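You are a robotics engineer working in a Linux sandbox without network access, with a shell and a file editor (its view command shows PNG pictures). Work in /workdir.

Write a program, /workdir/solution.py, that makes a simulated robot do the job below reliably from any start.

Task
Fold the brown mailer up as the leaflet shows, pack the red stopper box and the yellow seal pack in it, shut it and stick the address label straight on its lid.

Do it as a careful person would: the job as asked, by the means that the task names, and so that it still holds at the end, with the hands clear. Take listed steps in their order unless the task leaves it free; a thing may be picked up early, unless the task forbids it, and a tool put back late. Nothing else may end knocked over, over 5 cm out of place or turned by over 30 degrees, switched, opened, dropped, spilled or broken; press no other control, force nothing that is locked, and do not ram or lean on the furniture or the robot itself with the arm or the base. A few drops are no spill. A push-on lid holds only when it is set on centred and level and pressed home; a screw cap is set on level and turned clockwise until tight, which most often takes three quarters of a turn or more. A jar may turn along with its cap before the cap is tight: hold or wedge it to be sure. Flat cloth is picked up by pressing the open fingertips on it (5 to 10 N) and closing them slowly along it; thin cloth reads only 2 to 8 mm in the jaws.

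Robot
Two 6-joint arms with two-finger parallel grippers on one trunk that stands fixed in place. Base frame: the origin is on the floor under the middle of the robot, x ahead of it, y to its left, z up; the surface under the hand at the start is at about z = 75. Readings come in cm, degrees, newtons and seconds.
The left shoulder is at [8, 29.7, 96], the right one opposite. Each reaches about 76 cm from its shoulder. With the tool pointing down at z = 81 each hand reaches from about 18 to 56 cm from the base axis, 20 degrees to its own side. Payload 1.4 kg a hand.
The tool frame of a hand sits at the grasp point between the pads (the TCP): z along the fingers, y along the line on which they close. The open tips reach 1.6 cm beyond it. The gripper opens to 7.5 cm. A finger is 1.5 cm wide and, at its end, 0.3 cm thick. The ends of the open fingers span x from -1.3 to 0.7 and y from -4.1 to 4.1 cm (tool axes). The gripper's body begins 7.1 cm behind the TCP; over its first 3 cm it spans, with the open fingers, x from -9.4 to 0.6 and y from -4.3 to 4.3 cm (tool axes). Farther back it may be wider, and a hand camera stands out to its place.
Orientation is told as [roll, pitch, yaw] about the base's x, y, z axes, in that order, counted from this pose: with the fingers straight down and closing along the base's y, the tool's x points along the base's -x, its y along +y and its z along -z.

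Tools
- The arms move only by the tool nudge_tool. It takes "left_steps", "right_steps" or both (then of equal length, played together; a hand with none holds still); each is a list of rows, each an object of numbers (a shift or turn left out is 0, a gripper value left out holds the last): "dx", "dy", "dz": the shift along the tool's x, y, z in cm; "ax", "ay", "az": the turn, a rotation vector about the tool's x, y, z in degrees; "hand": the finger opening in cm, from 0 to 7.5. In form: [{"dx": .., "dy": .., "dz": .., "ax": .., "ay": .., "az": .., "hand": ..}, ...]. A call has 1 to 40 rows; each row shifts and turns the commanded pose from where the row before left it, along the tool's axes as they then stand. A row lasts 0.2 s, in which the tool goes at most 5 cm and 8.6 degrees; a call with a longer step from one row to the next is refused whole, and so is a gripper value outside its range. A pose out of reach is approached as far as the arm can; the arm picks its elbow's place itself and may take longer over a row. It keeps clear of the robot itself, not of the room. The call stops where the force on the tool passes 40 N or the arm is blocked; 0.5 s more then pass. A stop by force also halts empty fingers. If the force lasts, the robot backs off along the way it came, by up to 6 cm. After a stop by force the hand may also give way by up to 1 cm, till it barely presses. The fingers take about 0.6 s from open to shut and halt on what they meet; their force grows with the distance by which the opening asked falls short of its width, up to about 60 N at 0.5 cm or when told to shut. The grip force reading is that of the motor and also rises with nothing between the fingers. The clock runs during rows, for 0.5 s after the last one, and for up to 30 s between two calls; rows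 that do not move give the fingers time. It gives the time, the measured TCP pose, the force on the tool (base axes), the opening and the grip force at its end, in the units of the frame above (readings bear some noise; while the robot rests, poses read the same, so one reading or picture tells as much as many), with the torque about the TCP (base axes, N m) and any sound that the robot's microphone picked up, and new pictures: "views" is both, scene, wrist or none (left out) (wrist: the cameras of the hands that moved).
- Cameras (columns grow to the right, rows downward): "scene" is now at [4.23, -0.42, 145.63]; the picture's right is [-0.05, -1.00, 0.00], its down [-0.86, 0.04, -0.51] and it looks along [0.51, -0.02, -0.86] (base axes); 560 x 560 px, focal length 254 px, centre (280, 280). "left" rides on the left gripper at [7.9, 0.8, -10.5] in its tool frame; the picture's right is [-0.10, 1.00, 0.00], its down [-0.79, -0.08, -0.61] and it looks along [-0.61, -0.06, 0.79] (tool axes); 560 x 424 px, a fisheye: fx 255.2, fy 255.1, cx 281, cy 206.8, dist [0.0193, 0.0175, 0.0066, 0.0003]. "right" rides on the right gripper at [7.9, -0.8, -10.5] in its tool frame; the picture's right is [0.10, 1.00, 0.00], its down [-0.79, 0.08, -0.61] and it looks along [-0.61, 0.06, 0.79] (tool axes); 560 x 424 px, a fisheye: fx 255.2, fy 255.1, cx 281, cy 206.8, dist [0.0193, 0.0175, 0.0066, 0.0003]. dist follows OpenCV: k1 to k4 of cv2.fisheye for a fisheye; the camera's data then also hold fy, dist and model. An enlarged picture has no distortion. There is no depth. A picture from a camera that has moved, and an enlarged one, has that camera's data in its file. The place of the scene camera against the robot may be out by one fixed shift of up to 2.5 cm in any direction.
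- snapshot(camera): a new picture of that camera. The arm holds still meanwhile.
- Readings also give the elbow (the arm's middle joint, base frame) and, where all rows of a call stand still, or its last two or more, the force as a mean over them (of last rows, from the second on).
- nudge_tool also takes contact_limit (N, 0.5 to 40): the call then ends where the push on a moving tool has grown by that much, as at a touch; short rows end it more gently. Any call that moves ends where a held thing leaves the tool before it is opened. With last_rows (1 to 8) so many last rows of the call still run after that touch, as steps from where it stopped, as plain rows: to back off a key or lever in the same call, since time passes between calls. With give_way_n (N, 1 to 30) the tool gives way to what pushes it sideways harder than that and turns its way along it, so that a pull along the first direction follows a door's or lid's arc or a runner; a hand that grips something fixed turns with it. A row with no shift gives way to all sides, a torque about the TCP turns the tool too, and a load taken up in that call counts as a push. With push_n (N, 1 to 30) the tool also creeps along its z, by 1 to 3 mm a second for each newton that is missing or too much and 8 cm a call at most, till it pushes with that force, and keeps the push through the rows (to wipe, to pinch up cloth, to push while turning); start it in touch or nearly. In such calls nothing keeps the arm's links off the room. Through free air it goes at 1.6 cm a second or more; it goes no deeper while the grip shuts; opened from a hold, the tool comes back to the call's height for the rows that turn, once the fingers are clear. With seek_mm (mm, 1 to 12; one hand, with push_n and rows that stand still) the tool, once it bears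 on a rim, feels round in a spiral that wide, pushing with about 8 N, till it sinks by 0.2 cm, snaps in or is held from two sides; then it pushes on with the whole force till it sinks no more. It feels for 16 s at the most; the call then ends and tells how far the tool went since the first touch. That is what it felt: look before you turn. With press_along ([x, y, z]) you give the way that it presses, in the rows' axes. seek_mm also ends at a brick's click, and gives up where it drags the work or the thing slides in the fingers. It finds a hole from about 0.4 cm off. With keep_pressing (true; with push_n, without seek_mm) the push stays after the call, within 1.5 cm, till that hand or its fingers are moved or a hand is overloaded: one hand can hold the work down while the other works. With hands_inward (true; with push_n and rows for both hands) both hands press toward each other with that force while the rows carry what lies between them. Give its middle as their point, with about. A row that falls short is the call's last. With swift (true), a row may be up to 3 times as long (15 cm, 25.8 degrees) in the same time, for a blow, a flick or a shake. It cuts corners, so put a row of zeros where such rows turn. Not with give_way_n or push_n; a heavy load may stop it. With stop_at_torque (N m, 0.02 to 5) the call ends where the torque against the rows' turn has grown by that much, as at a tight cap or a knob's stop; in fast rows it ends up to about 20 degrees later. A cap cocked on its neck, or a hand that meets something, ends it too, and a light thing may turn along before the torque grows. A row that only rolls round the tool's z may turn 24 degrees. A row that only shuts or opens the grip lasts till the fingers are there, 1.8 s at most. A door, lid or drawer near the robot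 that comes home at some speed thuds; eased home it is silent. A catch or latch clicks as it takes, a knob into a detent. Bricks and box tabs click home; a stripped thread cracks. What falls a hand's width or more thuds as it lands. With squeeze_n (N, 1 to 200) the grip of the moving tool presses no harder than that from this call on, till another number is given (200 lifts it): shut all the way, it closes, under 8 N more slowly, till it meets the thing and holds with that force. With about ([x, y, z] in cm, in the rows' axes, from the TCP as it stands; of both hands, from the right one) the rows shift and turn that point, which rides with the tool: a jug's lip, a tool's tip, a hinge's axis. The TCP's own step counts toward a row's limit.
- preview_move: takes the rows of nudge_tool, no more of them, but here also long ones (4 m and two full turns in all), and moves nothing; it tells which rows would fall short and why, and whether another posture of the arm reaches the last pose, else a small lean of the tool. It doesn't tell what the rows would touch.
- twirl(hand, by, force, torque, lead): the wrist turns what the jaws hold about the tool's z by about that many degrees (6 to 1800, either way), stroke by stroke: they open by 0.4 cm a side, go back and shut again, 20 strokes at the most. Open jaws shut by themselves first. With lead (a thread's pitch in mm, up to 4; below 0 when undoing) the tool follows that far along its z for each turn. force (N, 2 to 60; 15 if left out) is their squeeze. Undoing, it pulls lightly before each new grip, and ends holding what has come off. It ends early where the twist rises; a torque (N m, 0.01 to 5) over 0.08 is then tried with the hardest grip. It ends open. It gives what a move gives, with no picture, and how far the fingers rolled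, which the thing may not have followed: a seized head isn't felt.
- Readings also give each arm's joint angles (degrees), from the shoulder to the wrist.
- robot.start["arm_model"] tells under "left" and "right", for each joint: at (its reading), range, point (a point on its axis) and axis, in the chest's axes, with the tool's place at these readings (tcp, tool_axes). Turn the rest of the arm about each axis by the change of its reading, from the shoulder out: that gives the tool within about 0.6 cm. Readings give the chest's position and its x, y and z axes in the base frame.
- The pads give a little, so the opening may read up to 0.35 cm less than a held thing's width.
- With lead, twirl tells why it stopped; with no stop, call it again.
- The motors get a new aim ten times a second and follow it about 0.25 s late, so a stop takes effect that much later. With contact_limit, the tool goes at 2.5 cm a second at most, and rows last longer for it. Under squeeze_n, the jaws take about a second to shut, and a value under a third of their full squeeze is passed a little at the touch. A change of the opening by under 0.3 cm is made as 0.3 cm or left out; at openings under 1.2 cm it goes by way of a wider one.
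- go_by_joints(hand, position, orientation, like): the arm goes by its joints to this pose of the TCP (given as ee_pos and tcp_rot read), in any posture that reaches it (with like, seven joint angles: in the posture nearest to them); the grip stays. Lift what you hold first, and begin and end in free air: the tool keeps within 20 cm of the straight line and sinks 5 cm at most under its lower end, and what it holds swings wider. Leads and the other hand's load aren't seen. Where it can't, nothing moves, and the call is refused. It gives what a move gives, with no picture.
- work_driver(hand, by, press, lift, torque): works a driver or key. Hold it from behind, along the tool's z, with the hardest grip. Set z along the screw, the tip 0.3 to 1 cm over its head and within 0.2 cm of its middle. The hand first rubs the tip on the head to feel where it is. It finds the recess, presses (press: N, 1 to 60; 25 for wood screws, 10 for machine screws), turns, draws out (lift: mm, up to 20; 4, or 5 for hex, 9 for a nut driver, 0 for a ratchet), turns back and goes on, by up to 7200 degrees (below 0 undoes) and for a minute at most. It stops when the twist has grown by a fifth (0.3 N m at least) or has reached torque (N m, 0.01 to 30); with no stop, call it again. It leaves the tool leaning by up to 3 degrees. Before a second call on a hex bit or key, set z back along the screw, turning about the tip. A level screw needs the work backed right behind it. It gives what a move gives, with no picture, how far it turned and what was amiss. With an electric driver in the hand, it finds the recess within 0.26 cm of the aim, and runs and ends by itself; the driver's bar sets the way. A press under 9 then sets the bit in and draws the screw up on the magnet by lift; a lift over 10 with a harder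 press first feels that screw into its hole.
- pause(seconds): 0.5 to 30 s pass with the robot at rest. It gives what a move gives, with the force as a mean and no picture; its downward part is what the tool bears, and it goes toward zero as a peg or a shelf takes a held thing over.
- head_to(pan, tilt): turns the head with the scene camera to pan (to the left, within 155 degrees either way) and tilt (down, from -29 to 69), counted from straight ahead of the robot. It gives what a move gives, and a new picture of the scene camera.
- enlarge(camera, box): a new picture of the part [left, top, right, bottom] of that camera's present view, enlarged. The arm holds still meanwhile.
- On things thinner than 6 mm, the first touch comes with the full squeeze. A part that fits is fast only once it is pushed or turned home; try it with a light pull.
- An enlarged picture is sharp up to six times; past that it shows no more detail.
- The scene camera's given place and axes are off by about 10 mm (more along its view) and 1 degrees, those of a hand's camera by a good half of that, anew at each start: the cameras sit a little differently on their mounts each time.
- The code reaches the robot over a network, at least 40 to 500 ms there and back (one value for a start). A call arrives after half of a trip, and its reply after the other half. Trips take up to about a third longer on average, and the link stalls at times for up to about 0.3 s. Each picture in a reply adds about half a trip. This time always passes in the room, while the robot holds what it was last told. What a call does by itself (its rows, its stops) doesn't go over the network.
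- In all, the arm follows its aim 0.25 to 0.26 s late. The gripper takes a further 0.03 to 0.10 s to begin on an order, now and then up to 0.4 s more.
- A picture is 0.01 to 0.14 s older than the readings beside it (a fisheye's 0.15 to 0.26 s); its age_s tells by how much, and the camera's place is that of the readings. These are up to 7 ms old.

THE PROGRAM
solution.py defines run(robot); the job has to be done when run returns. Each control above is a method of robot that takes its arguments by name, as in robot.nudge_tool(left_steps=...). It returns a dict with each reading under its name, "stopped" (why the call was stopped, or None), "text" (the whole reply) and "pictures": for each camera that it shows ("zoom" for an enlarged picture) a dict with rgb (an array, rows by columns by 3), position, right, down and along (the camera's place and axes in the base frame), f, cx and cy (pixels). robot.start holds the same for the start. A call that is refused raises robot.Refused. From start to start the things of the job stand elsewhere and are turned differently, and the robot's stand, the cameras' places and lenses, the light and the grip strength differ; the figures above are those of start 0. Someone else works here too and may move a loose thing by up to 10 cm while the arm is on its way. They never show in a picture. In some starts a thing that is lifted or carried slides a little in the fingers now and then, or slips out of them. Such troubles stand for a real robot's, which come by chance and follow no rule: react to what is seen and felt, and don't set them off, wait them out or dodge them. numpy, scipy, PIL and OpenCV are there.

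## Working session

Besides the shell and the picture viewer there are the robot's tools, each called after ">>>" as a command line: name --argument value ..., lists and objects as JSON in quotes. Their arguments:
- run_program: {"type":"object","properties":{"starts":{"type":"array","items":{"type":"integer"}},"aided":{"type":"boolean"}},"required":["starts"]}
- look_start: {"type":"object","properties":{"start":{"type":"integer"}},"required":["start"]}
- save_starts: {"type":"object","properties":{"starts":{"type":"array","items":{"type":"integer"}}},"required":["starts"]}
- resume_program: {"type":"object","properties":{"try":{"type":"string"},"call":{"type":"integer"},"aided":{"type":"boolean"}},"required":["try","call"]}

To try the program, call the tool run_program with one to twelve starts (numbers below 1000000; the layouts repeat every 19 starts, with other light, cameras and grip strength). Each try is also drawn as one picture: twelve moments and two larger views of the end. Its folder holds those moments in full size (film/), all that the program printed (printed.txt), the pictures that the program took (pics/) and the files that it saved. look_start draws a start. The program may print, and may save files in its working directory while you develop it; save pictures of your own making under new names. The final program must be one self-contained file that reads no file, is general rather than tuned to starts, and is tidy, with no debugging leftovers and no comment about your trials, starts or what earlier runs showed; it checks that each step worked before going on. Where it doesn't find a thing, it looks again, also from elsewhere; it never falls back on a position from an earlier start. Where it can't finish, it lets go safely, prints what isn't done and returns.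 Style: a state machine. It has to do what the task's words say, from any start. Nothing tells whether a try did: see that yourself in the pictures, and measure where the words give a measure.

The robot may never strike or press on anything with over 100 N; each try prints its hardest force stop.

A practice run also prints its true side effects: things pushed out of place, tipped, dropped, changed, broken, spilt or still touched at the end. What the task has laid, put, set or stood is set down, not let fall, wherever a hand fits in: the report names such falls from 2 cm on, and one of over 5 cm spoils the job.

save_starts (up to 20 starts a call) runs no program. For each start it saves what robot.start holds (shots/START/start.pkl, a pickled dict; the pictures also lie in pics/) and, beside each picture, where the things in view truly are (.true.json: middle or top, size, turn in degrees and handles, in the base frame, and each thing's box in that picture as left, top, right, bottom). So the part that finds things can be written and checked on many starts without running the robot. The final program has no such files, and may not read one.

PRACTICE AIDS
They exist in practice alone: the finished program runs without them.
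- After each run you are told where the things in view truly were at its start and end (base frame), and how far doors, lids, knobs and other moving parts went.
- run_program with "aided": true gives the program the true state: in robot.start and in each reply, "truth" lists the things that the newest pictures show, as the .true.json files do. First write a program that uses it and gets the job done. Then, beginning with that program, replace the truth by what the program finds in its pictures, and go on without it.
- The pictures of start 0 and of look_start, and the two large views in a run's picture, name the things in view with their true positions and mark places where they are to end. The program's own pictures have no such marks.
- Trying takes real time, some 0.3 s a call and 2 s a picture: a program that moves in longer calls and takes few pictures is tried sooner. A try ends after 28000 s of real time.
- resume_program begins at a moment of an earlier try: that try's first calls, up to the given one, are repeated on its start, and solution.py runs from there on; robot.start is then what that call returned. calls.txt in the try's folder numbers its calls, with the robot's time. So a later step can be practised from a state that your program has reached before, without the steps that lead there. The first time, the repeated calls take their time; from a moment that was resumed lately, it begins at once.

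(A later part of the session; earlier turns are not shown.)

```bash
cd /workdir/dev && cat f2.py && cat t.sh && cat t4.py && cat mk.py
```

```text
class Frame:
    """The mailer's frame as one hand sees it: u toward the lid, w toward that hand's side, z up."""
    def __init__(s,h,o,M): s.h,s.o,s.M,s.s=h,o,M,SIDE[h]
    def d(s,u,w,z): return s.M@vec(u,s.s*w,z)
    def p(s,u,w,z): return s.o+s.d(u,w,z)
    def R(s,yaw=0,out=0,back=0,swing=0):
        return s.M@turn(EX,-s.s*out)@turn(EY,-back)@turn(EX,-s.s*swing)@turn(EZ,-s.s*yaw)@DOWN
    def way(s,tip,R,o=0,finger=0,F=None):
        # finger: -1 the inner one (at yaw 0; the near one at yaw 90), +1 the outer one
        off=TIP+vec(0,s.s*finger*o/2,0);t=s.p(*tip);R=s.R(*R)
        return at(t,R,o,off) if F is None else push(s.h,t,R,s.d(*F),o,off)
def fr(g,h): return Frame(h,*g.box)
def see(g,size=50):
    g.zoom(g.box[0]+EZ*4,size);g.truth();g.box=frame(g)
def angle(g,n): return ([t['now'] for t in g.now['truth'] if t['name']=='brown mailer '+n and 'now' in t]+[90])[0]
def go(g,h,ways,**k): return g.move({h:ways},**k)
def rise(g,h,dz=14,o=None):
    p,R=g.pose(h);go(g,h,[(p,R,None),(p+EZ*dz,R,o)],speed=2)
def away(g,h,o=0): go(g,h,g.jpath(h,vec(30,SIDE[h]*27,93),DOWN,o))
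def press(g,h,u,w,R,F=15,o=0,high=12):
    f=fr(g,h)
    go(g,h,g.jpath(h,*f.way((u,w,high),R,o))+[f.way((u,w,1.5),R,o)])
    go(g,h,[f.way((u,w,.25),R,o),f.way((u,w,.25),R,o,F=(0,0,-F))],speed=.6)
def arc(r,a,n=0):
    a=np.radians(a);return r*np.cos(a)+n*np.sin(a),r*np.sin(a)-n*np.cos(a)
def back_ear(g,h):
    f=fr(g,h);k=OTHER[h];U=8.5;b=P_['earback']
    press(g,k,U,5.5,(0,15,b))
    go(g,h,g.jpath(h,*f.way((U,16.4,9),(0,7,b),7.5,1))+[f.way((U,16.4,1.3),(0,7,b),7.5,1)])
    go(g,h,[f.way((U,16.4,0),(0,7,b),7.5,1,(0,0,-3)),f.way((U,15.1,0),(0,7,b),7.5,1,(0,-5,-3))],speed=.5)
    W=[]
    for a in (7,14,21,28,35,42):
        w,z=arc(5.6,a);fw,fz=arc(-5,a,-1)
        W.append(f.way((U,9.48+w,z+.3),(0,7-.6*a,b),7.5,1,(0,fw,fz)))
    go(g,h,W,speed=.6)
    go(g,h,[f.way((U,15.2,5),(0,-15,b),7.5,1),f.way((U,17,6),(0,7,b),7.5,1),f.way((U,17.3,4),(0,35,b),0),f.way((U,16.6,1.2),(0,35,b),0)])
    see(g)
    W=[f.way((U,16,.3),(0,35,b)),f.way((U,13.7,.4),(0,35,b))]
    for a in range(20,171,15):
        w,z=arc(4.2,a,.3);fw,fz=arc(0,a,-1.5)
        W.append(f.way((U,9.48+w,z+.12),(0,35-max(0,a-110)*.5,b),F=(0,fw,fz)))
    W.append(f.way((U,5.5,.8),(0,5,b),F=(0,0,-3)))
    go(g,h,W,speed=1);see(g)
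    go(g,h,[f.way((U,6,3),(0,5,b)),f.way((U,9,5),(0,10,b)),f.way((U,11,9),(0,10,b))],speed=1.5)
    rise(g,k,10);see(g)
def unpinch(g,h,o=5,dz=7):
    p,R=g.pose(h);go(g,h,[(p,R,None),(p,R,o),(p+EZ*dz,R,o)],speed=2)
def carry(g,h,c,yaw=0,speed=1.5):
    o,M=g.box;T=turn(EZ,yaw)@M.T;p,R=g.cmd[h];o1=vec(*c,75)
    go(g,h,[(o1+T@(p-o),T@R,None)],speed=speed);g.box=(o1,turn(EZ,yaw))
def haul(g,h,c,yaw=0):
    grip_ear(g,h,0,25);see(g);carry(g,h,c,yaw);see(g)
def grip_ear(g,h,a,b):
    f=fr(g,h);u,z=arc(4.2,a,-4.0);R=f.R(0,0,b);p=f.p(6.15+u,9.48,z+.12)
    go(g,h,g.jpath(h,p+EZ*6,R,4)+[(p,R,4)]);go(g,h,[(p,R,0)],squeeze_n=200)
    return g.pose(h)+(a,)
def tip_up(g,k,a):
    f=fr(g,k);T=turn(f.d(1,0,0),-a*f.s);c=f.p(0,9.8,0);p,R=g.cmd[k]
    return (c+T@(p-c),T@R,None)

MY=1.6
def about(pose,c,T): return (c+T@(pose[0]-c),T@pose[1])+tuple(pose[2:])
def servo(g,h,p,n=3,tol=.25,most=3):
    for i in range(n):
        e=p-g.pose(h)[0]
        if np.linalg.norm(e)<tol: break
        e*=min(1,most/np.linalg.norm(e));go(g,h,[(g.cmd[h][0]+e*.9,g.cmd[h][1],None)],speed=.6)
def front_wall(g,h):
    k=OTHER[h];V=2;t=P_['out'];L=45;f=fr(g,h);keep=g.cmd[k]+(None,);o=7.5;R=(90,0,L,t)
    go(g,h,g.jpath(h,*f.way((-15,V,7),R,o,-1)))
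    go(g,k,[about(keep,f.p(13,0,0),turn(g.box[1]@EY,12))],speed=.6,spin=3);see(g);f=fr(g,h)
    go(g,h,[f.way((-14.5,V,1.1),R,o,-1),f.way((-12,V,1.1),R,o,-1),f.way((-10.3,V,1.6),R,o,-1)],speed=1)
    go(g,k,[keep],speed=.6,spin=3);unpinch(g,k,3,8);see(g)
    press(g,k,2.5,2.5,(25,20,8),F=20);see(g);f=fr(g,h)
    W=[];r=5.5;F=MY*19/r
    for a in range(30,136,15):
        u,z=arc(r,a,.3+1.2*max(0,1-a/75));fu,fz=arc(0,a,-F)
        W.append(f.way((-6.15-u,V,z+.12),R,o,-1,F=(-fu,0,fz)))
    go(g,h,W,speed=1);see(g)
    for N in P_['NN']:
        u,z=arc(6,160,.3);fu,fz=arc(0,160,-N);go(g,h,[f.way((-6.15-u,V,z+.12),R,o,-1,F=(-fu,0,fz))],speed=.6);see(g)
    if P_['hold']: g.call('pause',seconds=P_['hold']);see(g)
    go(g,h,[f.way((u,V,z),R,o,-1) for u,z in ((-1.5,3),(-5,5.5),(-8,8))]+[f.way((-8,V+8,13),(90,t,10),o,-1)],speed=1.5)
    see(g)
def pinch_front(g,h):
    f=fr(g,h);R=(90,26,0)
    go(g,h,g.jpath(h,*f.way((-6.3,5.5,11),R,4.5))+[f.way((-6.3,5.5,3.5),R,4.5)])
    go(g,h,[f.way((-6.3,5.5,3.5),R,0)],squeeze_n=200)
    go(g,h,[f.way((-6.3,5.5,3.5),R,0,F=(0,0,-8))],speed=.5);see(g)
def front_ear(g,h):
    f=fr(g,h);R=(90,26,0);Z=3.5;W=[];r=3.8;F=MY*6.5/r;a0=min(0,angle(g,h+' front ear'))-10
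    def at_(a,clear=0,F=0):
        w,u=arc(r,a);fw,fu=arc(0,a,-F)
        w+=np.sin(np.radians(a))*((2.4 if a<0 else 1.3)+clear);u-=np.cos(np.radians(a))*(.5+clear)
        return (-6.15+u,9.48+w,Z),(fu,fw,0)
    p,_=at_(a0,1);go(g,h,g.jpath(h,*f.way(p[:2]+(10,),R,0))+[f.way(p,R,0)])
    for a in np.linspace(a0+15,75,9):
        p,FF=at_(a,0,F);W.append(f.way(p,R,0,F=FF))
    W+=[f.way((-2.5,11.2,Z),R,o,1,F=(0,-F,0)) for o in (2,4,6)]
    W+=[f.way((-2.5,9,Z),R,6,1,F=(-.3*F,-F,0)),f.way((-2.6,7,Z),R,5.5,1,F=(-.6*F,-.6*F,0)),f.way((-2.4,5.2,Z-.5),R,5,1)]
    go(g,h,W,speed=1);see(g)
    o=P_['eo'][h=='right'];go(g,h,[f.way((-6.15+.2,4.8,2.7),R,x,-1) for x in (3.5,max(o,1))]+[f.way((-6.15+.2,4.8,2.7),R,o,-1)],speed=1);see(g)
    go(g,h,[f.way((-6.15,5.2,2.7),R,4.5,-1),f.way((-6.15,7,9),R,4.5,-1)],speed=1.5);see(g)
def turn_ear(g,h,grip,angles,F=6,slide=0,drag=0):
    f=fr(g,h);p,R,a0=grip;c=f.p(6.15,9.48,.12);W=[]
    for a,s in zip(angles,np.broadcast_to(slide,len(angles))):
        T=turn(g.box[1]@-EY,a-a0);M=MY*19*min(1,a/14);d=f.d(s,0,0)
        W.append(pushing(h,c+d+T@(p-c),T@R,-F*EZ+f.d(drag,0,0),c+d+f.d(-M/F,0,0))+(None,))
    go(g,h,W,speed=.8,spin=4)
def back_wall(g,h):
    k=OTHER[h];b=P_['b0']
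    away(g,h);G=grip_ear(g,k,0,b);turn_ear(g,k,G,[0,15,38]);see(g)
    G=grip_ear(g,h,angle(g,'back wall'),b);turn_ear(g,h,G,[G[2]]);unpinch(g,k,3,0)
    f=fr(g,k);p,R=g.cmd[k];go(g,k,[(p-R[:,2]*7,R,3),(p-R[:,2]*7+f.d(-3,10,3),f.R(0,10,20),3)]);see(g)
    aim=P_['aim'];S=P_['sx']-g.box[0][0];turn_ear(g,h,G,np.linspace(G[2],aim,5),slide=np.linspace(0,S,5),F=P_['bF'],drag=P_['drag']);box=g.box;see(g)
    for i in range(3):
        a=angle(g,'back wall')
        if abs(a-P_['aim'])<1.5: break
        aim+=P_['aim']-a;now=g.box;g.box=box;turn_ear(g,h,G,[aim],slide=S);see(g)
def side(g,h):
    f=fr(g,h);k=OTHER[h];U=P_['U'];b=P_['sb'];keep=g.cmd[k]+(None,)
    go(g,h,g.jpath(h,*f.way((U,27,8),(0,40,15),0)))
    go(g,k,[tip_up(g,k,12)],speed=.5,spin=3)
    go(g,h,[f.way((U,26,2.5),(0,40,15),0),f.way((U,22.4,3),(0,40,15),0)],speed=1.5)
    go(g,k,[keep],speed=.5,spin=3);see(g,60);f=fr(g,h)
    W=[f.way((U,w,z),(0,t,b),o,-1,(0,-fw,fz)) for w,z,t,o,fw,fz in ((19.7,7.4,42,2,.7,.7),(15.8,10.5,45,5,1.3,0),(12,11.3,45,6.7,1.5,-.5),(8.7,11,45,6.7,1.7,-1))]
    W+=[f.way((U,10,z),(0,t,b),o,1,(0,-P_['N'],-2)) for z,t,o in ((5.2,45,6.7),(5,27,6.1),(4.4,8,5.4))]
    go(g,h,W,speed=1,squeeze_n=200);see(g,40)
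def palm(g,h,o,F,U=2,b=40,z=.9):
    f=fr(g,h);p,R,_=f.way((U,9.5,z),(0,0,b),0);return pushing(h,p,R,-F*EZ,p+R@vec(.6,0,-7.1))+(o,)
def clinch(g,h):
    f=fr(g,h);U=P_['U'];b=P_['sb'];Z=P_['Z']
    go(g,h,[f.way((U,10,z),(0,0,b),o,1,(0,-2,-3)) for z,o in ((3,4.8),(Z,4.6))],speed=.8)
    go(g,h,[f.way((U,10,Z+.2),(0,0,b),o,1,(0,0,0)) for o in (3.5,2.5,1.5)]+[f.way((U,9.5,Z+.2),(0,0,b),0)],speed=.5);see(g,30)
    go(g,h,[g.pose(h)+(2.2,)]);go(g,h,[palm(g,h,2.2,0,z=2),palm(g,h,2.2,4),palm(g,h,2.2,11)],speed=.6,spin=3);see(g,30)
    go(g,h,[palm(g,h,2.2,0,z=2),fr(g,h).way((0,9.5,3),(0,0,32),2.2)],speed=1)
def wing_pose(f,th,ph,o,F=0):
    P=f.way((6.25,12.7,15),(90,25,0),o)
    p,R,o=about(about(P,f.p(6.25,8.7,0),turn(EZ,f.s*th)),f.p(6.25,0,7.2),turn(f.M@EY,-ph))
    return (p,R,o) if not F else pushing(f.h,p,R,-F*EZ,f.p(6.25-min(1,ph/14)*MY*8.7/F,8.7,7.2))+(o,)
def wings(g):
    F={h:fr(g,h) for h in SIDE};W={};PH=P_['ph'];TH=P_['th']
    for h,f in F.items():
        p,R,o=wing_pose(f,0,0,5);go(g,h,g.jpath(h,p-R[:,2]*6,R,5)+[(p,R,5)])
    g.move({h:[wing_pose(f,0,0,0)] for h,f in F.items()},squeeze_n=200);see(g)
    g.move({h:[wing_pose(f,th,0,0,3) for th in np.linspace(0,TH,9)] for h,f in F.items()},speed=1.5,spin=5);see(g)
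    g.move({h:[wing_pose(f,TH,ph,0,3) for ph in np.linspace(0,PH,6)] for h,f in F.items()},speed=1.5,spin=4);see(g)
    g.move({h:[g.pose(h)+(None,),g.pose(h)+(1.5,)] for h in F})
    g.move({h:[(g.cmd[h][0]-g.cmd[h][1][:,2]*5.5,g.cmd[h][1],1.5)] for h in F},speed=1);see(g)
    for h,f in F.items():
        p,R=g.cmd[h];go(g,h,[(p+f.d(0,9,1),R,1.5)]);away(g,h)
    see(g)
def tuck_pose(f,ph,t,o):
    P=at(f.p(6.25,6.5,19.2+4.2),axes(f.d(0,-1,0),EZ),o)
    return about(about(P,f.p(6.25,0,19.2),turn(f.M@EY,-t)),f.p(6.25,0,7.2),turn(f.M@EY,-ph))
def tuck(g,h):
    f=fr(g,h);ph=angle(g,'lid');t0=max(0,72-ph);p,R,_=tuck_pose(f,ph,t0,0);q=tuck_pose(f,ph,0,0)[0]
    go(g,h,g.jpath(h,q+f.d(0,8,0),R,5)+[(q,R,5)],speed=2);see(g)
    go(g,h,[(q,R,0)],squeeze_n=200)
    go(g,h,[tuck_pose(f,ph+(45-ph)*k,t0+(P_['tt']-t0)*k,0) for k in np.linspace(0,1,8)],speed=1,spin=5);see(g)
    go(g,h,[tuck_pose(f,45,t,0) for t in np.linspace(P_['tt'],60,4)]+[tuck_pose(f,45,60,0)[:2]+(3,)],speed=1,spin=5)
    p,R=g.cmd[h];go(g,h,[(p+f.d(0,7,0),R,3),(p+f.d(0,10,3),R,3)]);away(g,h);see(g)
def shut(g,h):
    f=fr(g,h);ph=angle(g,'lid');t0=angle(g,'tuck flap');d=3.5;T=P_['T'];OUT=15
    def e(a): return vec(-np.sin(np.radians(a)),np.cos(np.radians(a)))
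    def way(ph,t,F=None,spin=0,gap=0):
        L=vec(6.25,7.2)+12*e(ph)+d*e(ph+t)-(.15+gap)*e(ph+t+90);o=np.clip(1.3+gap-L[0],3,7.5) if t<T else P_['oT']
        return f.way((L[0],1,L[1]),(90,0,spin,OUT),o,-1,F)
    def force(ph,t):
        n=e(ph+t+90)*MY*16.5/d*np.clip((t-t0)/(T-t0-10),0,1)+(e(ph+90)*P_['N1'] if t>=T else 0);return n[0],0,n[1]
    p,R,o=way(ph,t0,gap=1);go(g,h,g.jpath(h,p+EZ*4,R,o)+[(p,R,o)])
    P0=max(ph,44);go(g,h,[way(ph+(P0-ph)*k,t0+(T-t0)*k,force(ph+(P0-ph)*k,t0+(T-t0)*k)) for k in np.linspace(0,1,7)],speed=.7);see(g)
    servo(g,h,way(P0,T)[0]);see(g);off=g.cmd[h][0]-way(P0,T,force(P0,T))[0]
    for a in (P0+8,P0+16,68):
        p,R,o=way(a,T,force(a,T),a-P0);go(g,h,[(p+off,R,o)],speed=.7,spin=3);see(g)
    go(g,h,[g.pose(h)+(None,),(g.pose(h)[0]+EZ*6,g.pose(h)[1],7)],speed=1.5);see(g)
    go(g,h,[f.way((-3,1,15),(90,OUT,0),0),f.way((-3,1,12),(90,OUT,0),0),f.way((-3.5,1,7.4),(90,OUT,0),0,F=(0,0,-15))],speed=.6);see(g)
    rise(g,h,8);see(g);away(g,h);g.call('pause',seconds=20);see(g,26)
P_=dict(Z=1.3,cx=43,earback=4,b0=-2,sb=32,U=-.5,N=4,aim=88,out=20,sx=40,bx=37,bF=4,drag=1.5,NN=(14,22),hold=0,eo=(2.3,2.3),ph=50,th=95,tt=100,T=116,oT=4.6,N1=4)
def stage(g,n):
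    if n==0: away(g,'left');back_ear(g,'left');back_ear(g,'right');see(g)
    if n==1: away(g,'right');haul(g,'left',(P_['cx'],1))
    if n==2: front_wall(g,'right');rise(g,'left',12);away(g,'left');see(g)
    if n==3:
        away(g,'right');haul(g,'left',(P_['bx'],0));unpinch(g,'left',3,9);away(g,'left')
        pinch_front(g,'right');front_ear(g,'left');pinch_front(g,'left');unpinch(g,'right',4.5);front_ear(g,'right');unpinch(g,'left',4.5);away(g,'left')
        away(g,'right');see(g)
    if n==4: back_wall(g,'right')
    if n==5: side(g,'left');clinch(g,'left')
    if n==6:
        go(g,'left',[g.cmd['left']+(0,)],squeeze_n=25);unpinch(g,'right',3,8);p,R=g.cmd['left'];go(g,'left',[(p+vec(42,8,75)-g.box[0]*vec(1,1,0)-EZ*75,R,0)],speed=1);see(g)
        go(g,'right',[fr(g,'right').way((-2,16,11),(0,10,30),0)]);side(g,'right');clinch(g,'right')
        for h in SIDE: unpinch(g,h,3,7);p,R=g.cmd[h];go(g,h,[(p+fr(g,h).d(-3,10,3),R,3)])
        see(g)
    if n==7: wings(g)
    if n==8: tuck(g,'right')
    if n==9: shut(g,'left')
#!/bin/bash
python t4.py "$@" 2>&1 | sed 's/left[ _]/L/g; s/right[ _]/R/g; s/front[ _]/f/g; s/back[ _]/b/g; s/[ _]wall//g; s/finger/F/g; s/, /,/g; s/  */ /g' | cut -c1-${W:-200}
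# t4.py FILE first last [k=v ...]: run stages in the replica, from the saved state of the stage before
import sys,os
from sim import *
exec(open('exp0.py').read());exec(open(sys.argv[1]).read())
O=dict(c=(36,0),yaw=0,tag='a',v=0,cols=4,film=0,az=200,el=35,size=50,sl=slice(None));K={}
for a in sys.argv[4:]:
    k,v=a.split('=');v=v if k=='tag' else eval(v)
    (O if k in O else P_ if k in P_ else K)[k]=v
S=Sim(c=O['c'],yaw=O['yaw'],**K);S.view=dict(az=O['az'],el=O['el'],size=O['size']);S.film=O['film']
first,last=int(sys.argv[2]),int(sys.argv[3])
if first: S.restore(pickle.load(open('/tmp/st_%s%d.pkl'%(O['tag'],first-1),'rb')))
Rig.note=lambda s,*a:print(*a,'#',S.touched()) if (a[0]=='   T' or O['v']) else None
g=Rig(S);g.cmd=dict(S.cmd);g.head(0,65);g.box=frame(g)
for n in range(first,last+1):
    print('== stage',n,'t %.0f'%S.d.time);stage(g,n);pickle.dump(S.state(),open('/tmp/st_%s%d.pkl'%(O['tag'],n),'wb'))
if S.frames: S.sheet(O['cols'],O['sl'])
# mk.py FILES -- RUN:CALL:FUNC ... : build solution.py that dispatches on the resumed moment
import sys,glob,pickle
from core import *
a=sys.argv[1:];k=a.index('--');src=''.join(open(f).read()+'\n' for f in ['core.py','exp0.py']+a[:k]);T={}
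for x in a[k+1:]:
    run,call,fn=x.split(':');L=pickle.load(open(glob.glob('/workdir/runs/%s*/log.pkl'%run)[0],'rb'));L=[None]*getattr(L[0][1],'get')('skip',0)+L
    n,_,r,cmd=L[int(call)-1];T[[x[2]['time'] for x in L[:int(call)] if x and 'time' in x[2]][-1]]=({h:(c[0].tolist(),c[1].tolist()) for h,c in cmd.items()},fn,int(call))
src+='''
RESUME=%r
def run(robot):
    robot.start=robot.pause(seconds=.5);t=robot.start['time']-.6;cmd,fn,call=RESUME[min(RESUME,key=lambda k:abs(k-t))]
    g=Rig(robot);g.cmd={h:(np.array(c[0]),np.array(c[1])) for h,c in cmd.items()};call+=1;g.skip=call;g.head(0,62);g.log[0][1]['skip']=call
    g.box=(vec(38,0,75),np.eye(3));see(g)
    try: globals()[fn](g)
    finally: g.save()
'''%T
open('../solution.py','w').write(src)
```

```bash
cd /workdir/dev && cat sim.py && cat f1.py | tail -60
```

```text
"""Own rough replica of robot + blank, same call interface as the real robot."""
import mujoco, numpy as np, cv2
from core import *
from guard import body_room,arm_room
T=.25
def prism(name,pts,z0=-T/2,z1=T/2):
    v=[(a/100,b/100,z/100) for a,b in pts for z in (z0,z1)]
    return '<mesh name="%s" vertex="%s"/>'%(name,' '.join('%g %g %g'%p for p in v))
def rect(u0,u1,v0,v1): return [(u0,v0),(u1,v0),(u1,v1),(u0,v1)]
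def panels():
    P={}  # name: parent, hinge point(u,v), axis, outline, hinge length
    P['front wall']=('',(-6.15,0),(0,1,0),rect(-13.15,-6.3,-9.5,9.5),19)
    P['back wall']=('',(6.15,0),(0,-1,0),rect(6.3,13.23,-9.5,9.5),19)
    P['lid']=('back wall',(13.23,0),(0,-1,0),rect(13.3,25.24,-8.7,8.7),17.4)
    P['tuck flap']=('lid',(25.24,0),(0,-1,0),[(25.3,-8.25),(29.6,-8.25),(31.1,-7.6),(31.8,-6.05),(31.8,6.05),(31.1,7.6),(29.6,8.25),(25.3,8.25)],16.5)
    for h,s in SIDE.items():
        m=lambda L:[(a,s*b) for a,b in L]
        ear=[(6.45,9.55),(6.45,14.75),(6.8,15.1),(11.4,15.1),(12.8,12.65),(13,9.55)]
        P[h+' front ear']=('front wall',(-9,s*9.48),(s,0,0),m([(-a,b) for a,b in ear]),6.5)
        P[h+' back ear']=('back wall',(9,s*9.48),(s,0,0),m(ear),6.5)
        P[h+' outer wall']=('',(0,s*9.83),(s,0,0),m(rect(-6.27,6.27,9.9,16.92)),12.3)
        P[h+' wall top']=(h+' outer wall',(0,s*16.92),(s,0,0),m(rect(-5.85,5.85,17.05,17.47)),11.7)
        P[h+' inner wall']=(h+' wall top',(0,s*17.6),(s,0,0),m([(-5.85,17.7),(5.85,17.7),(5.55,24.5),(-5.55,24.5)]),11.7)
        P[h+' lid wing']=('lid',(19,s*8.7),(s,0,0),m([(13.5,8.75),(14.1,10.7),(15.3,12.2),(16.9,13.7),(18.6,14.85),(22.4,14.85),(24.55,8.75)]),11)
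    return P
P=panels()
def f3(v,k=100): return ' '.join('%g'%(x/k) for x in v)
class Sim:
    class Refused(Exception): pass
    def __init__(s,c=(36,0),yaw=0,mu=.75,mut=.75,kk=.065,back=14,items=(),extra='',seed=0,err=0,hi=172,load=0):
        s.back=back;s.set=np.zeros(len(P));s.snap=.17;rng=np.random.default_rng(seed);A=[];names=[]
        def body(n):
            par,hp,ax,out,L=P[n];pp=P[par][1] if par else (0,0);id=n.replace(' ','_')
            A.append(prism(id,[(a-hp[0],b-hp[1]) for a,b in out]))
            top=100 if 'wall top' in n else 114 if 'inner' in n else hi
            return '<body name="%s" pos="%s"><joint name="%s" axis="%s" stiffness="%g" damping="%g" armature="2e-5" range="-90 %g"/><geom class="card" type="mesh" mesh="%s"/>%s</body>'%(id,f3((hp[0]-pp[0],hp[1]-pp[1],0)),id,f3(ax,1),kk*L,kk*L*.02,top,id,''.join(body(k) for k in P if P[k][0]==n)+('<site name="%stab" pos="%s"/>'%(n.split()[0],f3((0,SIDE[n.split()[0]]*7.05,0)))+''.join('<geom class="card" type="box" pos="%s" size="%s"/>'%(f3((k*3.25,SIDE[n.split()[0]]*6.68,0)),f3((1.15,.5,T/2))) for k in (1,-1)) if 'inner' in n else ''))
        blank='<body name="blank" pos="%s" euler="0 0 %g"><freejoint/>%s%s</body>'%(f3((c[0],c[1],75.125)),yaw,''.join('<geom class="card" type="box" pos="%s" size="%s"/>'%(f3((u,v,0)),f3((a,b,T/2))) for u,v,a,b in [(0,0,6.15,8.85)]+[(u,k*v,a,b) for k in (1,-1) for u,v,a,b in ((0,9.55,6.15,.2),(0,9.1,1.95,.25),(5.325,9.1,.825,.25),(-5.325,9.1,.825,.25))]),''.join(body(k) for k in P if P[k][0]=='')+''.join('<site name="%sslot" pos="%s"/>'%(h,f3((0,sg*9.15,.04))) for h,sg in SIDE.items()))
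        arms='';act='';eq=''.join('<connect site1="%stab" site2="%sslot" active="false" solref=".01 1"/>'%(h,h) for h in SIDE)
        sec=[(1.6,-.5,.5,.15),(1.5,-.68,.6,.26),(-1.2,-3.4,.6,.75),(-5.9,-8.1,.6,2.8),(-7.1,-9.3,.6,2.8)]
        for sg in (1,-1):
            for nm,idx in (('a',(0,1,2)),('b',(2,3,4))):
                v=[(x,sg*y,sec[i][0]) for i in idx for x in sec[i][1:3] for y in ((.04,.04+sec[i][3]) if i==0 else (0,sec[i][3]))]
                A.append('<mesh name="f%s%d" vertex="%s"/>'%(nm,sg+1,' '.join(f3(p) for p in v)))
        for h,sg in SIDE.items():
            steps=((6,30*sg,96),(2,0,0),(0,0,26.4),(-6,0,24.5),(0,0,7.4),(0,0,0));hs=(-sg*EZ,EY,EY,EY,-sg*EX,EY)
            ct='contype="%d" conaffinity="%d"'%((2,5) if sg>0 else (4,3))
            G=['','<geom type="capsule" fromto="0 0 0.05 0 0 .264" size=".035" %s rgba=".9 .9 .9 1" mass="1"/>'%ct,'<geom type="capsule" fromto="-.06 0 0.02 -.06 0 .245" size=".033" %s rgba=".9 .9 .9 1" mass="1"/>'%ct,'<geom type="capsule" fromto="0 0 0 0 0 .074" size=".038" %s rgba=".3 .3 .3 1" mass=".4"/>'%ct,'','']
            x=''
            for i in range(6):
                x+='<body name="%s%d" pos="%s" gravcomp="1"><inertial pos="0 0 %g" mass="%g" diaginertia=".002 .002 .002"/><joint name="%s%d" axis="%s" armature="%g" damping="%g" frictionloss="%g"/>%s'%(h,i,f3(steps[i]),(0,.13,.12,.04,0,0)[i],(.3,1.2,1,.4,.3,.1)[i],h,i,f3(hs[i],1),.03 if i<3 else .003,6 if i<3 else .7,.45 if i<3 else .06,G[i])
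                act+='<position joint="%s%d" kp="%g"/>'%(h,i,STIFFNESS[i])
            R=axes(-sg*EY,EX)@from_rotvec(rng.normal(0,1,3)*2*err);q=Rotation.from_matrix(R).as_quat(scalar_first=True)
            col='rgba="%s 1"'%('.35 .35 .55' if sg>0 else '.35 .5 .35')
            x+='<body name="%s" pos="%s" quat="%s" gravcomp="1">'%(h,f3(vec(4.4,-16.63*sg,0)+rng.normal(0,1,3)*.15*err),f3(q,1))
            x+='<geom name="%s body" type="box" pos="%s" size="%s" mass=".3" %s %s/>'%(h,f3((-4.4,0,-8.4)),f3((5,4.3,1.3)),ct,col)
            x+='<geom name="%s motor" type="capsule" fromto="%s %s" size=".03" mass=".3" %s %s/>'%(h,f3((-4.4,0,-11)),f3((-4.4,0,-17)),ct,col)
            x+='<geom name="%s stalk" type="capsule" fromto="%s %s" size=".007" mass=".01" %s %s/>'%(h,f3((0,0,-11)),f3((8.5,.8*sg,-11.5)),ct,col)
            x+='<geom name="%s cam" type="box" pos="%s" euler="0 -37 0" size="%s" mass=".03" %s %s/>'%(h,f3((8.7,.8*sg,-11.5)),f3((1.8,1.8,1.5)),ct,col)
            for k in (1,-1):
                x+='<body gravcomp="1"><joint name="%sf%d" type="slide" axis="0 %d 0" range="0 .0375" damping="300" armature="1"/>'%(h,k+1,k)+''.join('<geom name="%s finger%s%d" type="mesh" mesh="f%s%d" mass=".03" friction="%g .003 .0001" condim="4" priority="1" %s %s/>'%(h,n,k+1,n,k+1,mu,ct,col) for n in 'ab')+'</body>'
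            arms+=x+'</body>'*7
            act+='<position joint="%sf2" kp="48000" forcerange="-120 120"/>'%h
            eq+='<joint joint1="%sf0" joint2="%sf2" solref=".004 1"/>'%(h,h)
        xml='''<mujoco><option timestep="0.001" cone="elliptic" impratio="10" integrator="implicitfast"/><default><geom solref=".004 1" solimp=".98 .995 .001" friction="%g"/><default class="card"><geom density="%g" rgba=".8 .6 .35 1"/></default></default><asset>%s</asset><worldbody><geom name="table" type="plane" pos="0 0 .75" size="1 1 .1" rgba=".6 .6 .62 1"/>%s%s%s</worldbody><equality>%s</equality><actuator>%s</actuator></mujoco>'''%(mut,160,''.join(A),blank,arms,extra,eq,act)
        s.m=m=mujoco.MjModel.from_xml_string(xml);s.d=d=mujoco.MjData(m)
        m.body_mass[m.body('blank').id]+=load
        s.adr=np.array([m.joint(n.replace(' ','_')).qposadr[0] for n in P])
        s.jid=np.array([m.joint(n.replace(' ','_')).id for n in P]);s.k0=m.jnt_stiffness[s.jid].copy()
        s.j={h:np.array([m.joint('%s%d'%(h,i)).qposadr[0] for i in range(6)]) for h in SIDE}
        s.a={'left':0,'right':7};s.cmd={};s.open={};s.frames=[];s.film=0;s.touch={};s.view=dict(az=200,el=35,size=50)
        for h,sg in SIDE.items(): s.put(h,vec(28,25*sg,97),DOWN,7.5)
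        s.start=s.reply()
    def put(s,h,p,R,o):
        q=np.radians(joints_for(h,p,R)[0]);d=s.d;d.qpos[s.j[h]]=q;d.ctrl[s.a[h]:s.a[h]+7]=np.r_[q,o/200]
        for k in (0,2): d.qpos[s.m.joint('%sf%d'%(h,k)).qposadr[0]]=o/200
        s.cmd[h]=(p,R);s.open[h]=o;mujoco.mj_forward(s.m,d)
    def fold(s,**k):
        for n,a in k.items():
            for i,name in enumerate(P):
                if name.endswith(n.replace('_',' ')): s.d.qpos[s.adr[i]]=np.radians(a[0] if type(a)==tuple else a);r=a[1] if type(a)==tuple else a;s.m.qpos_spring[s.adr[i]]=np.radians(r);s.set[i]=np.radians(r/.58+14)
        mujoco.mj_forward(s.m,s.d);s.start=s.reply()
    def run(s,t,to=None):
        m,d=s.m,s.d;n=max(1,int(round(t/.02)));c0=d.ctrl.copy();y=np.radians(s.back)
        for i in range(n):
            if to is not None:
                d.ctrl[:]=c0+(to-c0)*(i+1)/n
            for _ in range(4):
                mujoco.mj_step(m,d,5)
                q=d.qpos[s.adr];r0=m.qpos_spring[s.adr];s.set=np.maximum(s.set,q);sb=y+.42*np.maximum(0,s.set-y)
                m.qpos_spring[s.adr]=np.clip(r0,q-sb,q+sb);m.jnt_stiffness[s.jid]=s.k0*y/sb
            for k,(h,sg) in enumerate(SIDE.items()):
                if not d.eq_active[k] and np.linalg.norm(d.site(h+'tab').xpos-d.site(h+'slot').xpos)<s.snap/100: d.eq_active[k]=1;s.touch['CLICK',h]=1
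            if i%5==0:
                f=np.zeros(6)
                for k in range(d.ncon):
                    c=d.contact[k];a,b=[m.geom(g).name or m.body(m.geom_bodyid[g]).name for g in c.geom]
                    if any(m.geom_contype[g]>1 for g in c.geom):
                        mujoco.mj_contactForce(m,d,k,f);key=tuple(sorted(x[:-1] if 'finger' in x else x for x in (a,b)));s.touch[key]=max(s.touch.get(key,0),f[0])
    def reply(s):
        d=s.d;r={'time':round(d.time,1),'stopped':None,'text':'','pictures':{}}
        for h in SIDE:
            q=np.degrees(d.qpos[s.j[h]]);pts,dirs,p,R=chain(h,q)
            J=np.c_[np.cross(dirs,(p-pts)/100),dirs];w=np.linalg.lstsq(J,STIFFNESS*(np.radians(q)-d.ctrl[s.a[h]:s.a[h]+6]),rcond=None)[0]
            r.update({h+'_ee_pos':list(np.round(p,2)),h+'_tcp_rot':list(to_rpy(R)),h+'_ft_force':np.round(w[:3],1).tolist(),h+'_moment':np.round(w[3:],2).tolist(),h+'_opening':round(200*d.joint(h+'f2').qpos[0],2),h+'_grasp_force':0})
        b=d.body('blank');R=b.xmat.reshape(3,3)
        r['truth']=[dict(name='brown mailer',centre=np.round(b.xpos*100,1).tolist(),yaw=round(np.degrees(np.arctan2(R[1,0],R[0,0]))-90),tilt=round(np.degrees(np.arccos(min(1,R[2,2])))))]+[dict(name='brown mailer '+n,now=np.degrees(d.qpos[a])) for n,a in zip(P,s.adr)]
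        return r
    def nudge_tool(s,left_steps=None,right_steps=None,squeeze_n=None,**k):
        rows={h:r for h,r in (('left',left_steps),('right',right_steps)) if r};short={}
        if squeeze_n:
            for h in rows: s.m.actuator_forcerange[s.a[h]+6]=np.array([-2,2])*min(60,squeeze_n)
        for i in range(len(next(iter(rows.values())))):
            to=s.d.ctrl.copy();t=.2
            for h,rr in rows.items():
                w=rr[i];p,R=s.cmd[h];dp=vec(*[w.get(k,0) for k in ('dx','dy','dz')]);dr=vec(*[w.get(k,0) for k in ('ax','ay','az')])
                if np.linalg.norm(dp)>5 or np.linalg.norm(dr)>8.6: raise s.Refused('long row')
                p=p+R@dp;R=R@from_rotvec(dr);q,room=joints_for(h,p,R)
                if room<-2: short[h+' hand out of reach']=(np.round(p,1).tolist(),np.round(q).tolist());continue
                s.cmd[h]=(p,R);to[s.a[h]:s.a[h]+6]=np.radians(q)
                if 'hand' in w:
                    o=w['hand']
                    if o!=s.open[h] and not dp.any() and not dr.any(): t=.8
                    s.open[h]=o;s.d.ctrl[s.a[h]+6]=to[s.a[h]+6]=o/200 if o>0 else -.002
            if i%2==0 or i==len(rr)-1:
                for h in rows:
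                    d,k=body_room(h,*s.cmd[h])
                    if d<0: key=('!GUARD '+h,'-'.join(k));s.touch[key]=max(s.touch.get(key,0),-d*10+.3)
                d,k=arm_room(s.cmd['left'],s.cmd['right'],s.open['left'],s.open['right'])
                if d<2: key=('!ARMS','-'.join(k));s.touch[key]=max(s.touch.get(key,0),(2-d)*10+.3)
            s.run(t,to)
            if s.film and i%s.film==0: s.shot()
            if short: break
        s.run(.5);r=s.reply();r.update(short);return r
    def pause(s,seconds): s.run(seconds);return s.reply()
    def head_to(s,**k):
        r=s.reply();r['pictures']['scene']=dict(position=vec(4,0,146),right=-EY,down=vec(-.86,0,-.51),along=vec(.51,0,-.86),f=250,cx=280,cy=280);return r
    def enlarge(s,**k): s.shot();return s.reply()
    def draw(s,az=200,el=35,size=50,at=None,n=330):
        m,d=s.m,s.d;c=(d.body('blank').xpos*100+EZ*6) if at is None else np.array(at,float)
        a,e=np.radians([az,el]);w=-vec(np.cos(a)*np.cos(e),np.sin(a)*np.cos(e),np.sin(e));r=unit(np.cross(w,EZ));dn=np.cross(w,r)
        D=150;g=(np.arange(n)/n-.5)*size/D;V=w+g[None,:,None]*r+g[:,None,None]*dn;V=V.reshape(-1,3);V/=np.linalg.norm(V,axis=1)[:,None]
        gid=np.zeros(n*n,np.int32);dist=np.zeros(n*n);N=np.zeros(n*n*3)
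        mujoco.mj_multiRay(m,d,(c-w*D)/100,V.ravel(),None,1,-1,gid,dist,N,n*n,10)
        sh=.55+.45*np.abs(N.reshape(-1,3)@unit(vec(-.3,.45,.85)));im=(m.geom_rgba[gid,:3]*sh[:,None]*255).reshape(n,n,3);G=gid.reshape(n,n)
        im[(G!=np.roll(G,1,0))|(G!=np.roll(G,1,1))]*=.55
        return np.ascontiguousarray(im.astype(np.uint8))
    def shot(s,label='',**k):
        im=s.draw(**{**s.view,**k});cv2.putText(im,'%.1f %s'%(s.d.time,label),(3,12),0,.42,(255,255,0));s.frames.append(im)
    def sheet(s,cols=4,sl=slice(None),out='/tmp/a.png'):
        F=s.frames[sl];F=F+[np.zeros_like(F[0])]*(-len(F)%cols)
        cv2.imwrite(out,np.vstack([np.hstack(F[i:i+cols]) for i in range(0,len(F),cols)])[:,:,::-1])
    def state(s):
        import copy
        return dict(qpos=s.d.qpos.copy(),ctrl=s.d.ctrl.copy(),eq=s.d.eq_active.copy(),spring=s.m.qpos_spring.copy(),set=s.set.copy(),cmd=dict(s.cmd),open=dict(s.open),fr=s.m.actuator_forcerange.copy(),t=s.d.time)
    def restore(s,a):
        s.d.qpos[:]=a['qpos'];s.d.qvel[:]=0;s.d.ctrl[:]=a['ctrl'];s.d.eq_active[:]=a['eq'];s.m.qpos_spring[:]=a['spring'];s.set=a['set'].copy();s.cmd=dict(a['cmd']);s.open=dict(a['open']);s.m.actuator_forcerange[:]=a['fr'];s.d.time=a['t']
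        mujoco.mj_forward(s.m,s.d);s.start=s.reply()
    def touched(s):
        t=', '.join('%s|%s %.0f'%(a,b,f) for (a,b),f in s.touch.items() if f>.2);s.touch={};return t
    f=fr(g,k);T=turn(f.d(1,0,0),-a*f.s);c=f.p(0,9.8,0);p,R=g.cmd[k]
    return (c+T@(p-c),T@R,None)
def side(g,h):
    f=fr(g,h);k=OTHER[h];U=P_['U'];b=P_['sb'];keep=g.cmd[k]+(None,)
    go(g,h,g.jpath(h,*f.way((U,27,8),(0,40,15),0)))
    go(g,k,[tip_up(g,k,12)],speed=.5,spin=3)
    go(g,h,[f.way((U,26,2.5),(0,40,15),0),f.way((U,22.4,3),(0,40,15),0)],speed=1.5)
    go(g,k,[keep],speed=.5,spin=3);see(g,60);f=fr(g,h);f.o=f.o+f.d(0,P_['ew'],P_['ez'])
    W=[f.way((U,w,z),(0,t,b),o,-1,(0,-fw,fz)) for w,z,t,o,fw,fz in ((19.7,7.4,42,2,.7,.7),(15.8,10.5,45,5,1.3,0),(12,11.3,45,6.7,1.5,-.5),(8.7,11,45,6.7,1.7,-1))]
    W+=[f.way((U,10,z),(0,t,b),o,1,(0,-P_['N'],-2)) for z,t,o in ((5.2,45,6.7),(5,27,6.1),(4.4,8,5.4))]
    go(g,h,W,speed=1,squeeze_n=40);see(g,40)
def clinch(g,h):
    f=fr(g,h);U=P_['U'];b=P_['sb'];f.o=f.o+f.d(0,P_['ew'],P_['ez']);Z=P_['Z']
    def look(): g.zoom(f.p(0,6,3),26);g.truth();g.note('   T o',g.now[h+'_opening'])
    go(g,h,[f.way((U,10,z),(0,0,b),o,1,(0,-2,-3)) for z,o in ((3,4.8),(Z,4.6))],speed=.8);look()
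    go(g,h,[f.way((U,10,Z+.2),(0,0,b),o,1,(0,0,0)) for o in (3.5,2.5,1.5)]+[f.way((U,9.5,Z+.2),(0,0,b),0)],speed=.5,squeeze_n=P_['sq']);look()
    def roll(a,o=0,F=None):
        T=turn(f.d(1,0,0),-a*f.s);c=f.p(0,9.83,0);p,R,_=f.way((U,9.5,Z+.2),(0,0,b),0,F=F);return c+T@(p-c),T@R,o
    for i in range(3):
        if g.now[h+'_opening']<1.05: break
        go(g,h,[roll(P_['rock']),roll(-3),roll(0)],speed=.5,spin=2);look()
    go(g,h,[roll(0,0,(0,0,-8))],speed=.3,squeeze_n=4);look()
def thing(g,n): return [t for t in g.now['truth'] if t['name']==n][0]
def label_test(g,az,p):
    h='right';away(g,'left');go(g,h,g.jpath(h,vec(20,-50,97),DOWN,4.5));g.head(-35,55);t=thing(g,'address label');L=vec(*t['centre']);d=turn(EZ,t['yaw']+90)@EX
    def look(at,size=22):
        g.zoom(at,size);g.note('   label',[(x['centre'],x['yaw'],x['tilt'],x['size']) for x in g.now['truth'] if 'label' in x['name']])
    look(L);z=turn(EZ,az)@d;lat=np.cross(EZ,z);R=turn(lat,p)@axes(z,lat);off=1.2*az/30;tip=L-d*2.95-np.cross(EZ,d)*off
    go(g,h,g.jpath(h,*at(tip-z*3+EZ*7,R,4.5))+[at(tip-z*3,R,4.5)]);go(g,h,[at(tip,R,4.5)],speed=1,views='wrist');look(L)
    go(g,h,[at(tip,R,0)],squeeze_n=15,views='wrist');look(L)
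    go(g,h,[at(tip+EZ*2-d,R,0)],speed=.5);look(L);go(g,h,[at(tip+EZ*8-d*2,R,0)],speed=1,views='wrist');look(L+EZ*5)
    inhand=R.T@turn(lat,p)@np.c_[d,np.cross(EZ,d),EZ];g.head(0,62);o,M=g.box;o=o+M@vec(18,0,0);g.box=o,M
    def way(q,far,lift,op=0):
        B=M@turn(EY,q);return at(o+M@vec(4.25-far,-1.75-off,.25+lift),B@inhand.T,op)
    go(g,h,g.jpath(h,*way(35,5.9,12))+[way(35,5.9,6)],views='wrist');look(o+EZ*4,26)
    go(g,h,[way(35,5.9,4.1)],speed=.5);look(o,26);go(g,h,[way(35,6.7,2.5),way(35,7.1,1)],speed=.5,views='wrist');look(o,26)
    press(g,'left',2,.5,(70,35,5),F=6);look(o,26)
    go(g,h,[way(35,7.1,1.3,1.3)]);look(o,26);go(g,h,[way(35,10,1.3,1.3)],speed=.5);look(o,26);go(g,h,[way(35,11,8,1.3)],views='wrist');look(o,26)
    rise(g,'left',12);away(g,h);away(g,'left');look(o,26)
P_=dict(sx=40,bx=37,bF=4,drag=1.5,Z=1.3,sq=60,rock=8,cx=43,tipup=12,HB=8,HU=2.5,fo=7.5,earback=4,b0=-2,pin=8,sb=32,U=-.5,N=4,ew=0,ez=0,aim=88,wallback=45,V=3,Y=90,out=20,HV=3,HY=25,HO=20,E=35,r=5.3,dV=0,O2=14)
def stage(g,n):
    if n==0: away(g,'left');back_ear(g,'left');back_ear(g,'right');see(g)
    if n==1: away(g,'right');haul(g,'left',(P_['cx'],1))
    if n==2: front_wall(g,'right');rise(g,'left',12);away(g,'left');see(g)
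    if n==3:
        away(g,'right');haul(g,'left',(P_['bx'],0));unpinch(g,'left',3,9);away(g,'left')
        pinch_front(g,'right');front_ear(g,'left');unpinch(g,'right');front_ear(g,'right');unear(g,'left');away(g,'left')
        unear(g,'right');away(g,'right');see(g)
    if n==4: back_wall(g,'right')
    if n==5: side(g,'left')
    if n==6: clinch(g,'left')
    if n==7: go(g,'left',[g.cmd['left']+(0,)],squeeze_n=30);unpinch(g,'right',3,8);side(g,'right')
    if n==8: clinch(g,'right');unpinch(g,'right',4,8);unpinch(g,'left',4,8);see(g)
def run(robot):
    V=FP[robot.start['pictures']['scene']['f']]
    g=Rig(robot);g.head(0,62);g.box=frame(g)
    try:
        if V==2: P_.update(Z=.7,sq=200,U=0)
        for n in ((0,1,2,3,4,5,6,7,8),(0,4,5,6,7,8),(0,4,5,6,7,8))[V]: g.note('== stage',n);stage(g,n);g.save()
    finally: g.save()
```

View /workdir/start0/pics/000_scene.png

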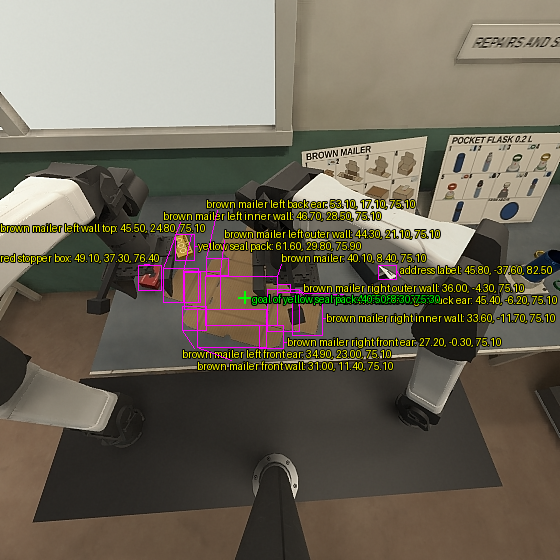

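```bash
cd /workdir/dev && time ./t.sh f2.py 3 3 tag=d az=250 el=45 size=36 cols=4 sl='slice(1,13)' | head -30
```

```text
== stage 3 t 99
 T 5 M [44.5,1.0,75.1] -89 0; fwall 91; Lfear -47; Lbear 90; Rfear -47; Rbear 91 # LFa|Lbear 9,LFb|Lbear 9
 T 7 M [37.2,0.1,75.1] -90 0; fwall 91; Lfear -47; Lbear 90; Rfear -47; Rbear 91 # LFa|Lbear 9,LFb|Lbear 9
 T 13 M [37.5,0.3,75.1] -89 0; fwall 89; Lfear -47; Lbear 91; Rfear -47; Rbear 91 # LFa|Lbear 9,LFb|Lbear 9,fwall|RFa 17,fwall|RFb 73
 T 16 M [38.9,-0.5,75.1] -93 0; fwall 88; Lfear -6; Lbear 91; Rfear -47; Rbear 91 # fwall|RFa 23,fwall|RFb 25,LFb|Lfear 8,LFa|Lfear 18,fwall|LFb 24
 T 18 M [38.9,-0.5,75.1] -93 0; fwall 88; Lfear -6; Lbear 91; Rfear -47; Rbear 91 # fwall|LFb 25,fwall|RFa 16,fwall|RFb 18,LFa|Lfear 0,LFb|Lfear 9
 T 20 M [38.7,-1.0,75.1] -93 0; fwall 88; Lfear -7; Lbear 91; Rfear -47; Rbear 91 # fwall|LFb 27,fwall|RFa 20,fwall|RFb 23,LFb|Lfear 10,fwall|LFa 11,LFa|Lfear 4
 T 24 M [38.8,-1.1,75.1] -94 0; fwall 89; Lfear -7; Lbear 91; Rfear -47; Rbear 91 # fwall|RFa 31,fwall|RFb 19,fwall|LFa 53,fwall|LFb 35
 T 28 M [39.3,-0.6,75.1] -90 0; fwall 91; Lfear -7; Lbear 91; Rfear -3; Rbear 91 # fwall|LFa 17,fwall|LFb 19,fwall|RFa 9,fwall|RFb 23,RFb|Rfear 12,RFa|Rfear 17
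 T 30 M [39.3,-0.6,75.1] -90 0; fwall 90; Lfear -7; Lbear 91; Rfear -4; Rbear 91 # fwall|LFa 16,fwall|LFb 17,fwall|RFb 25,RFb|Rfear 11
 T 32 M [39.7,-0.0,75.1] -90 0; fwall 89; Lfear -7; Lbear 91; Rfear -5; Rbear 91 # fwall|LFa 25,fwall|LFb 25,fwall|RFb 27,RFb|Rfear 11,fwall|RFa 10,RFa|Rfear 6
 T 36 M [39.6,-0.0,75.1] -91 0; fwall 91; Lfear -7; Lbear 91; Rfear -5; Rbear 91 # fwall|LFa 23,fwall|LFb 23
real	0m38.343s
user	0m38.126s
sys	0m0.186s
```

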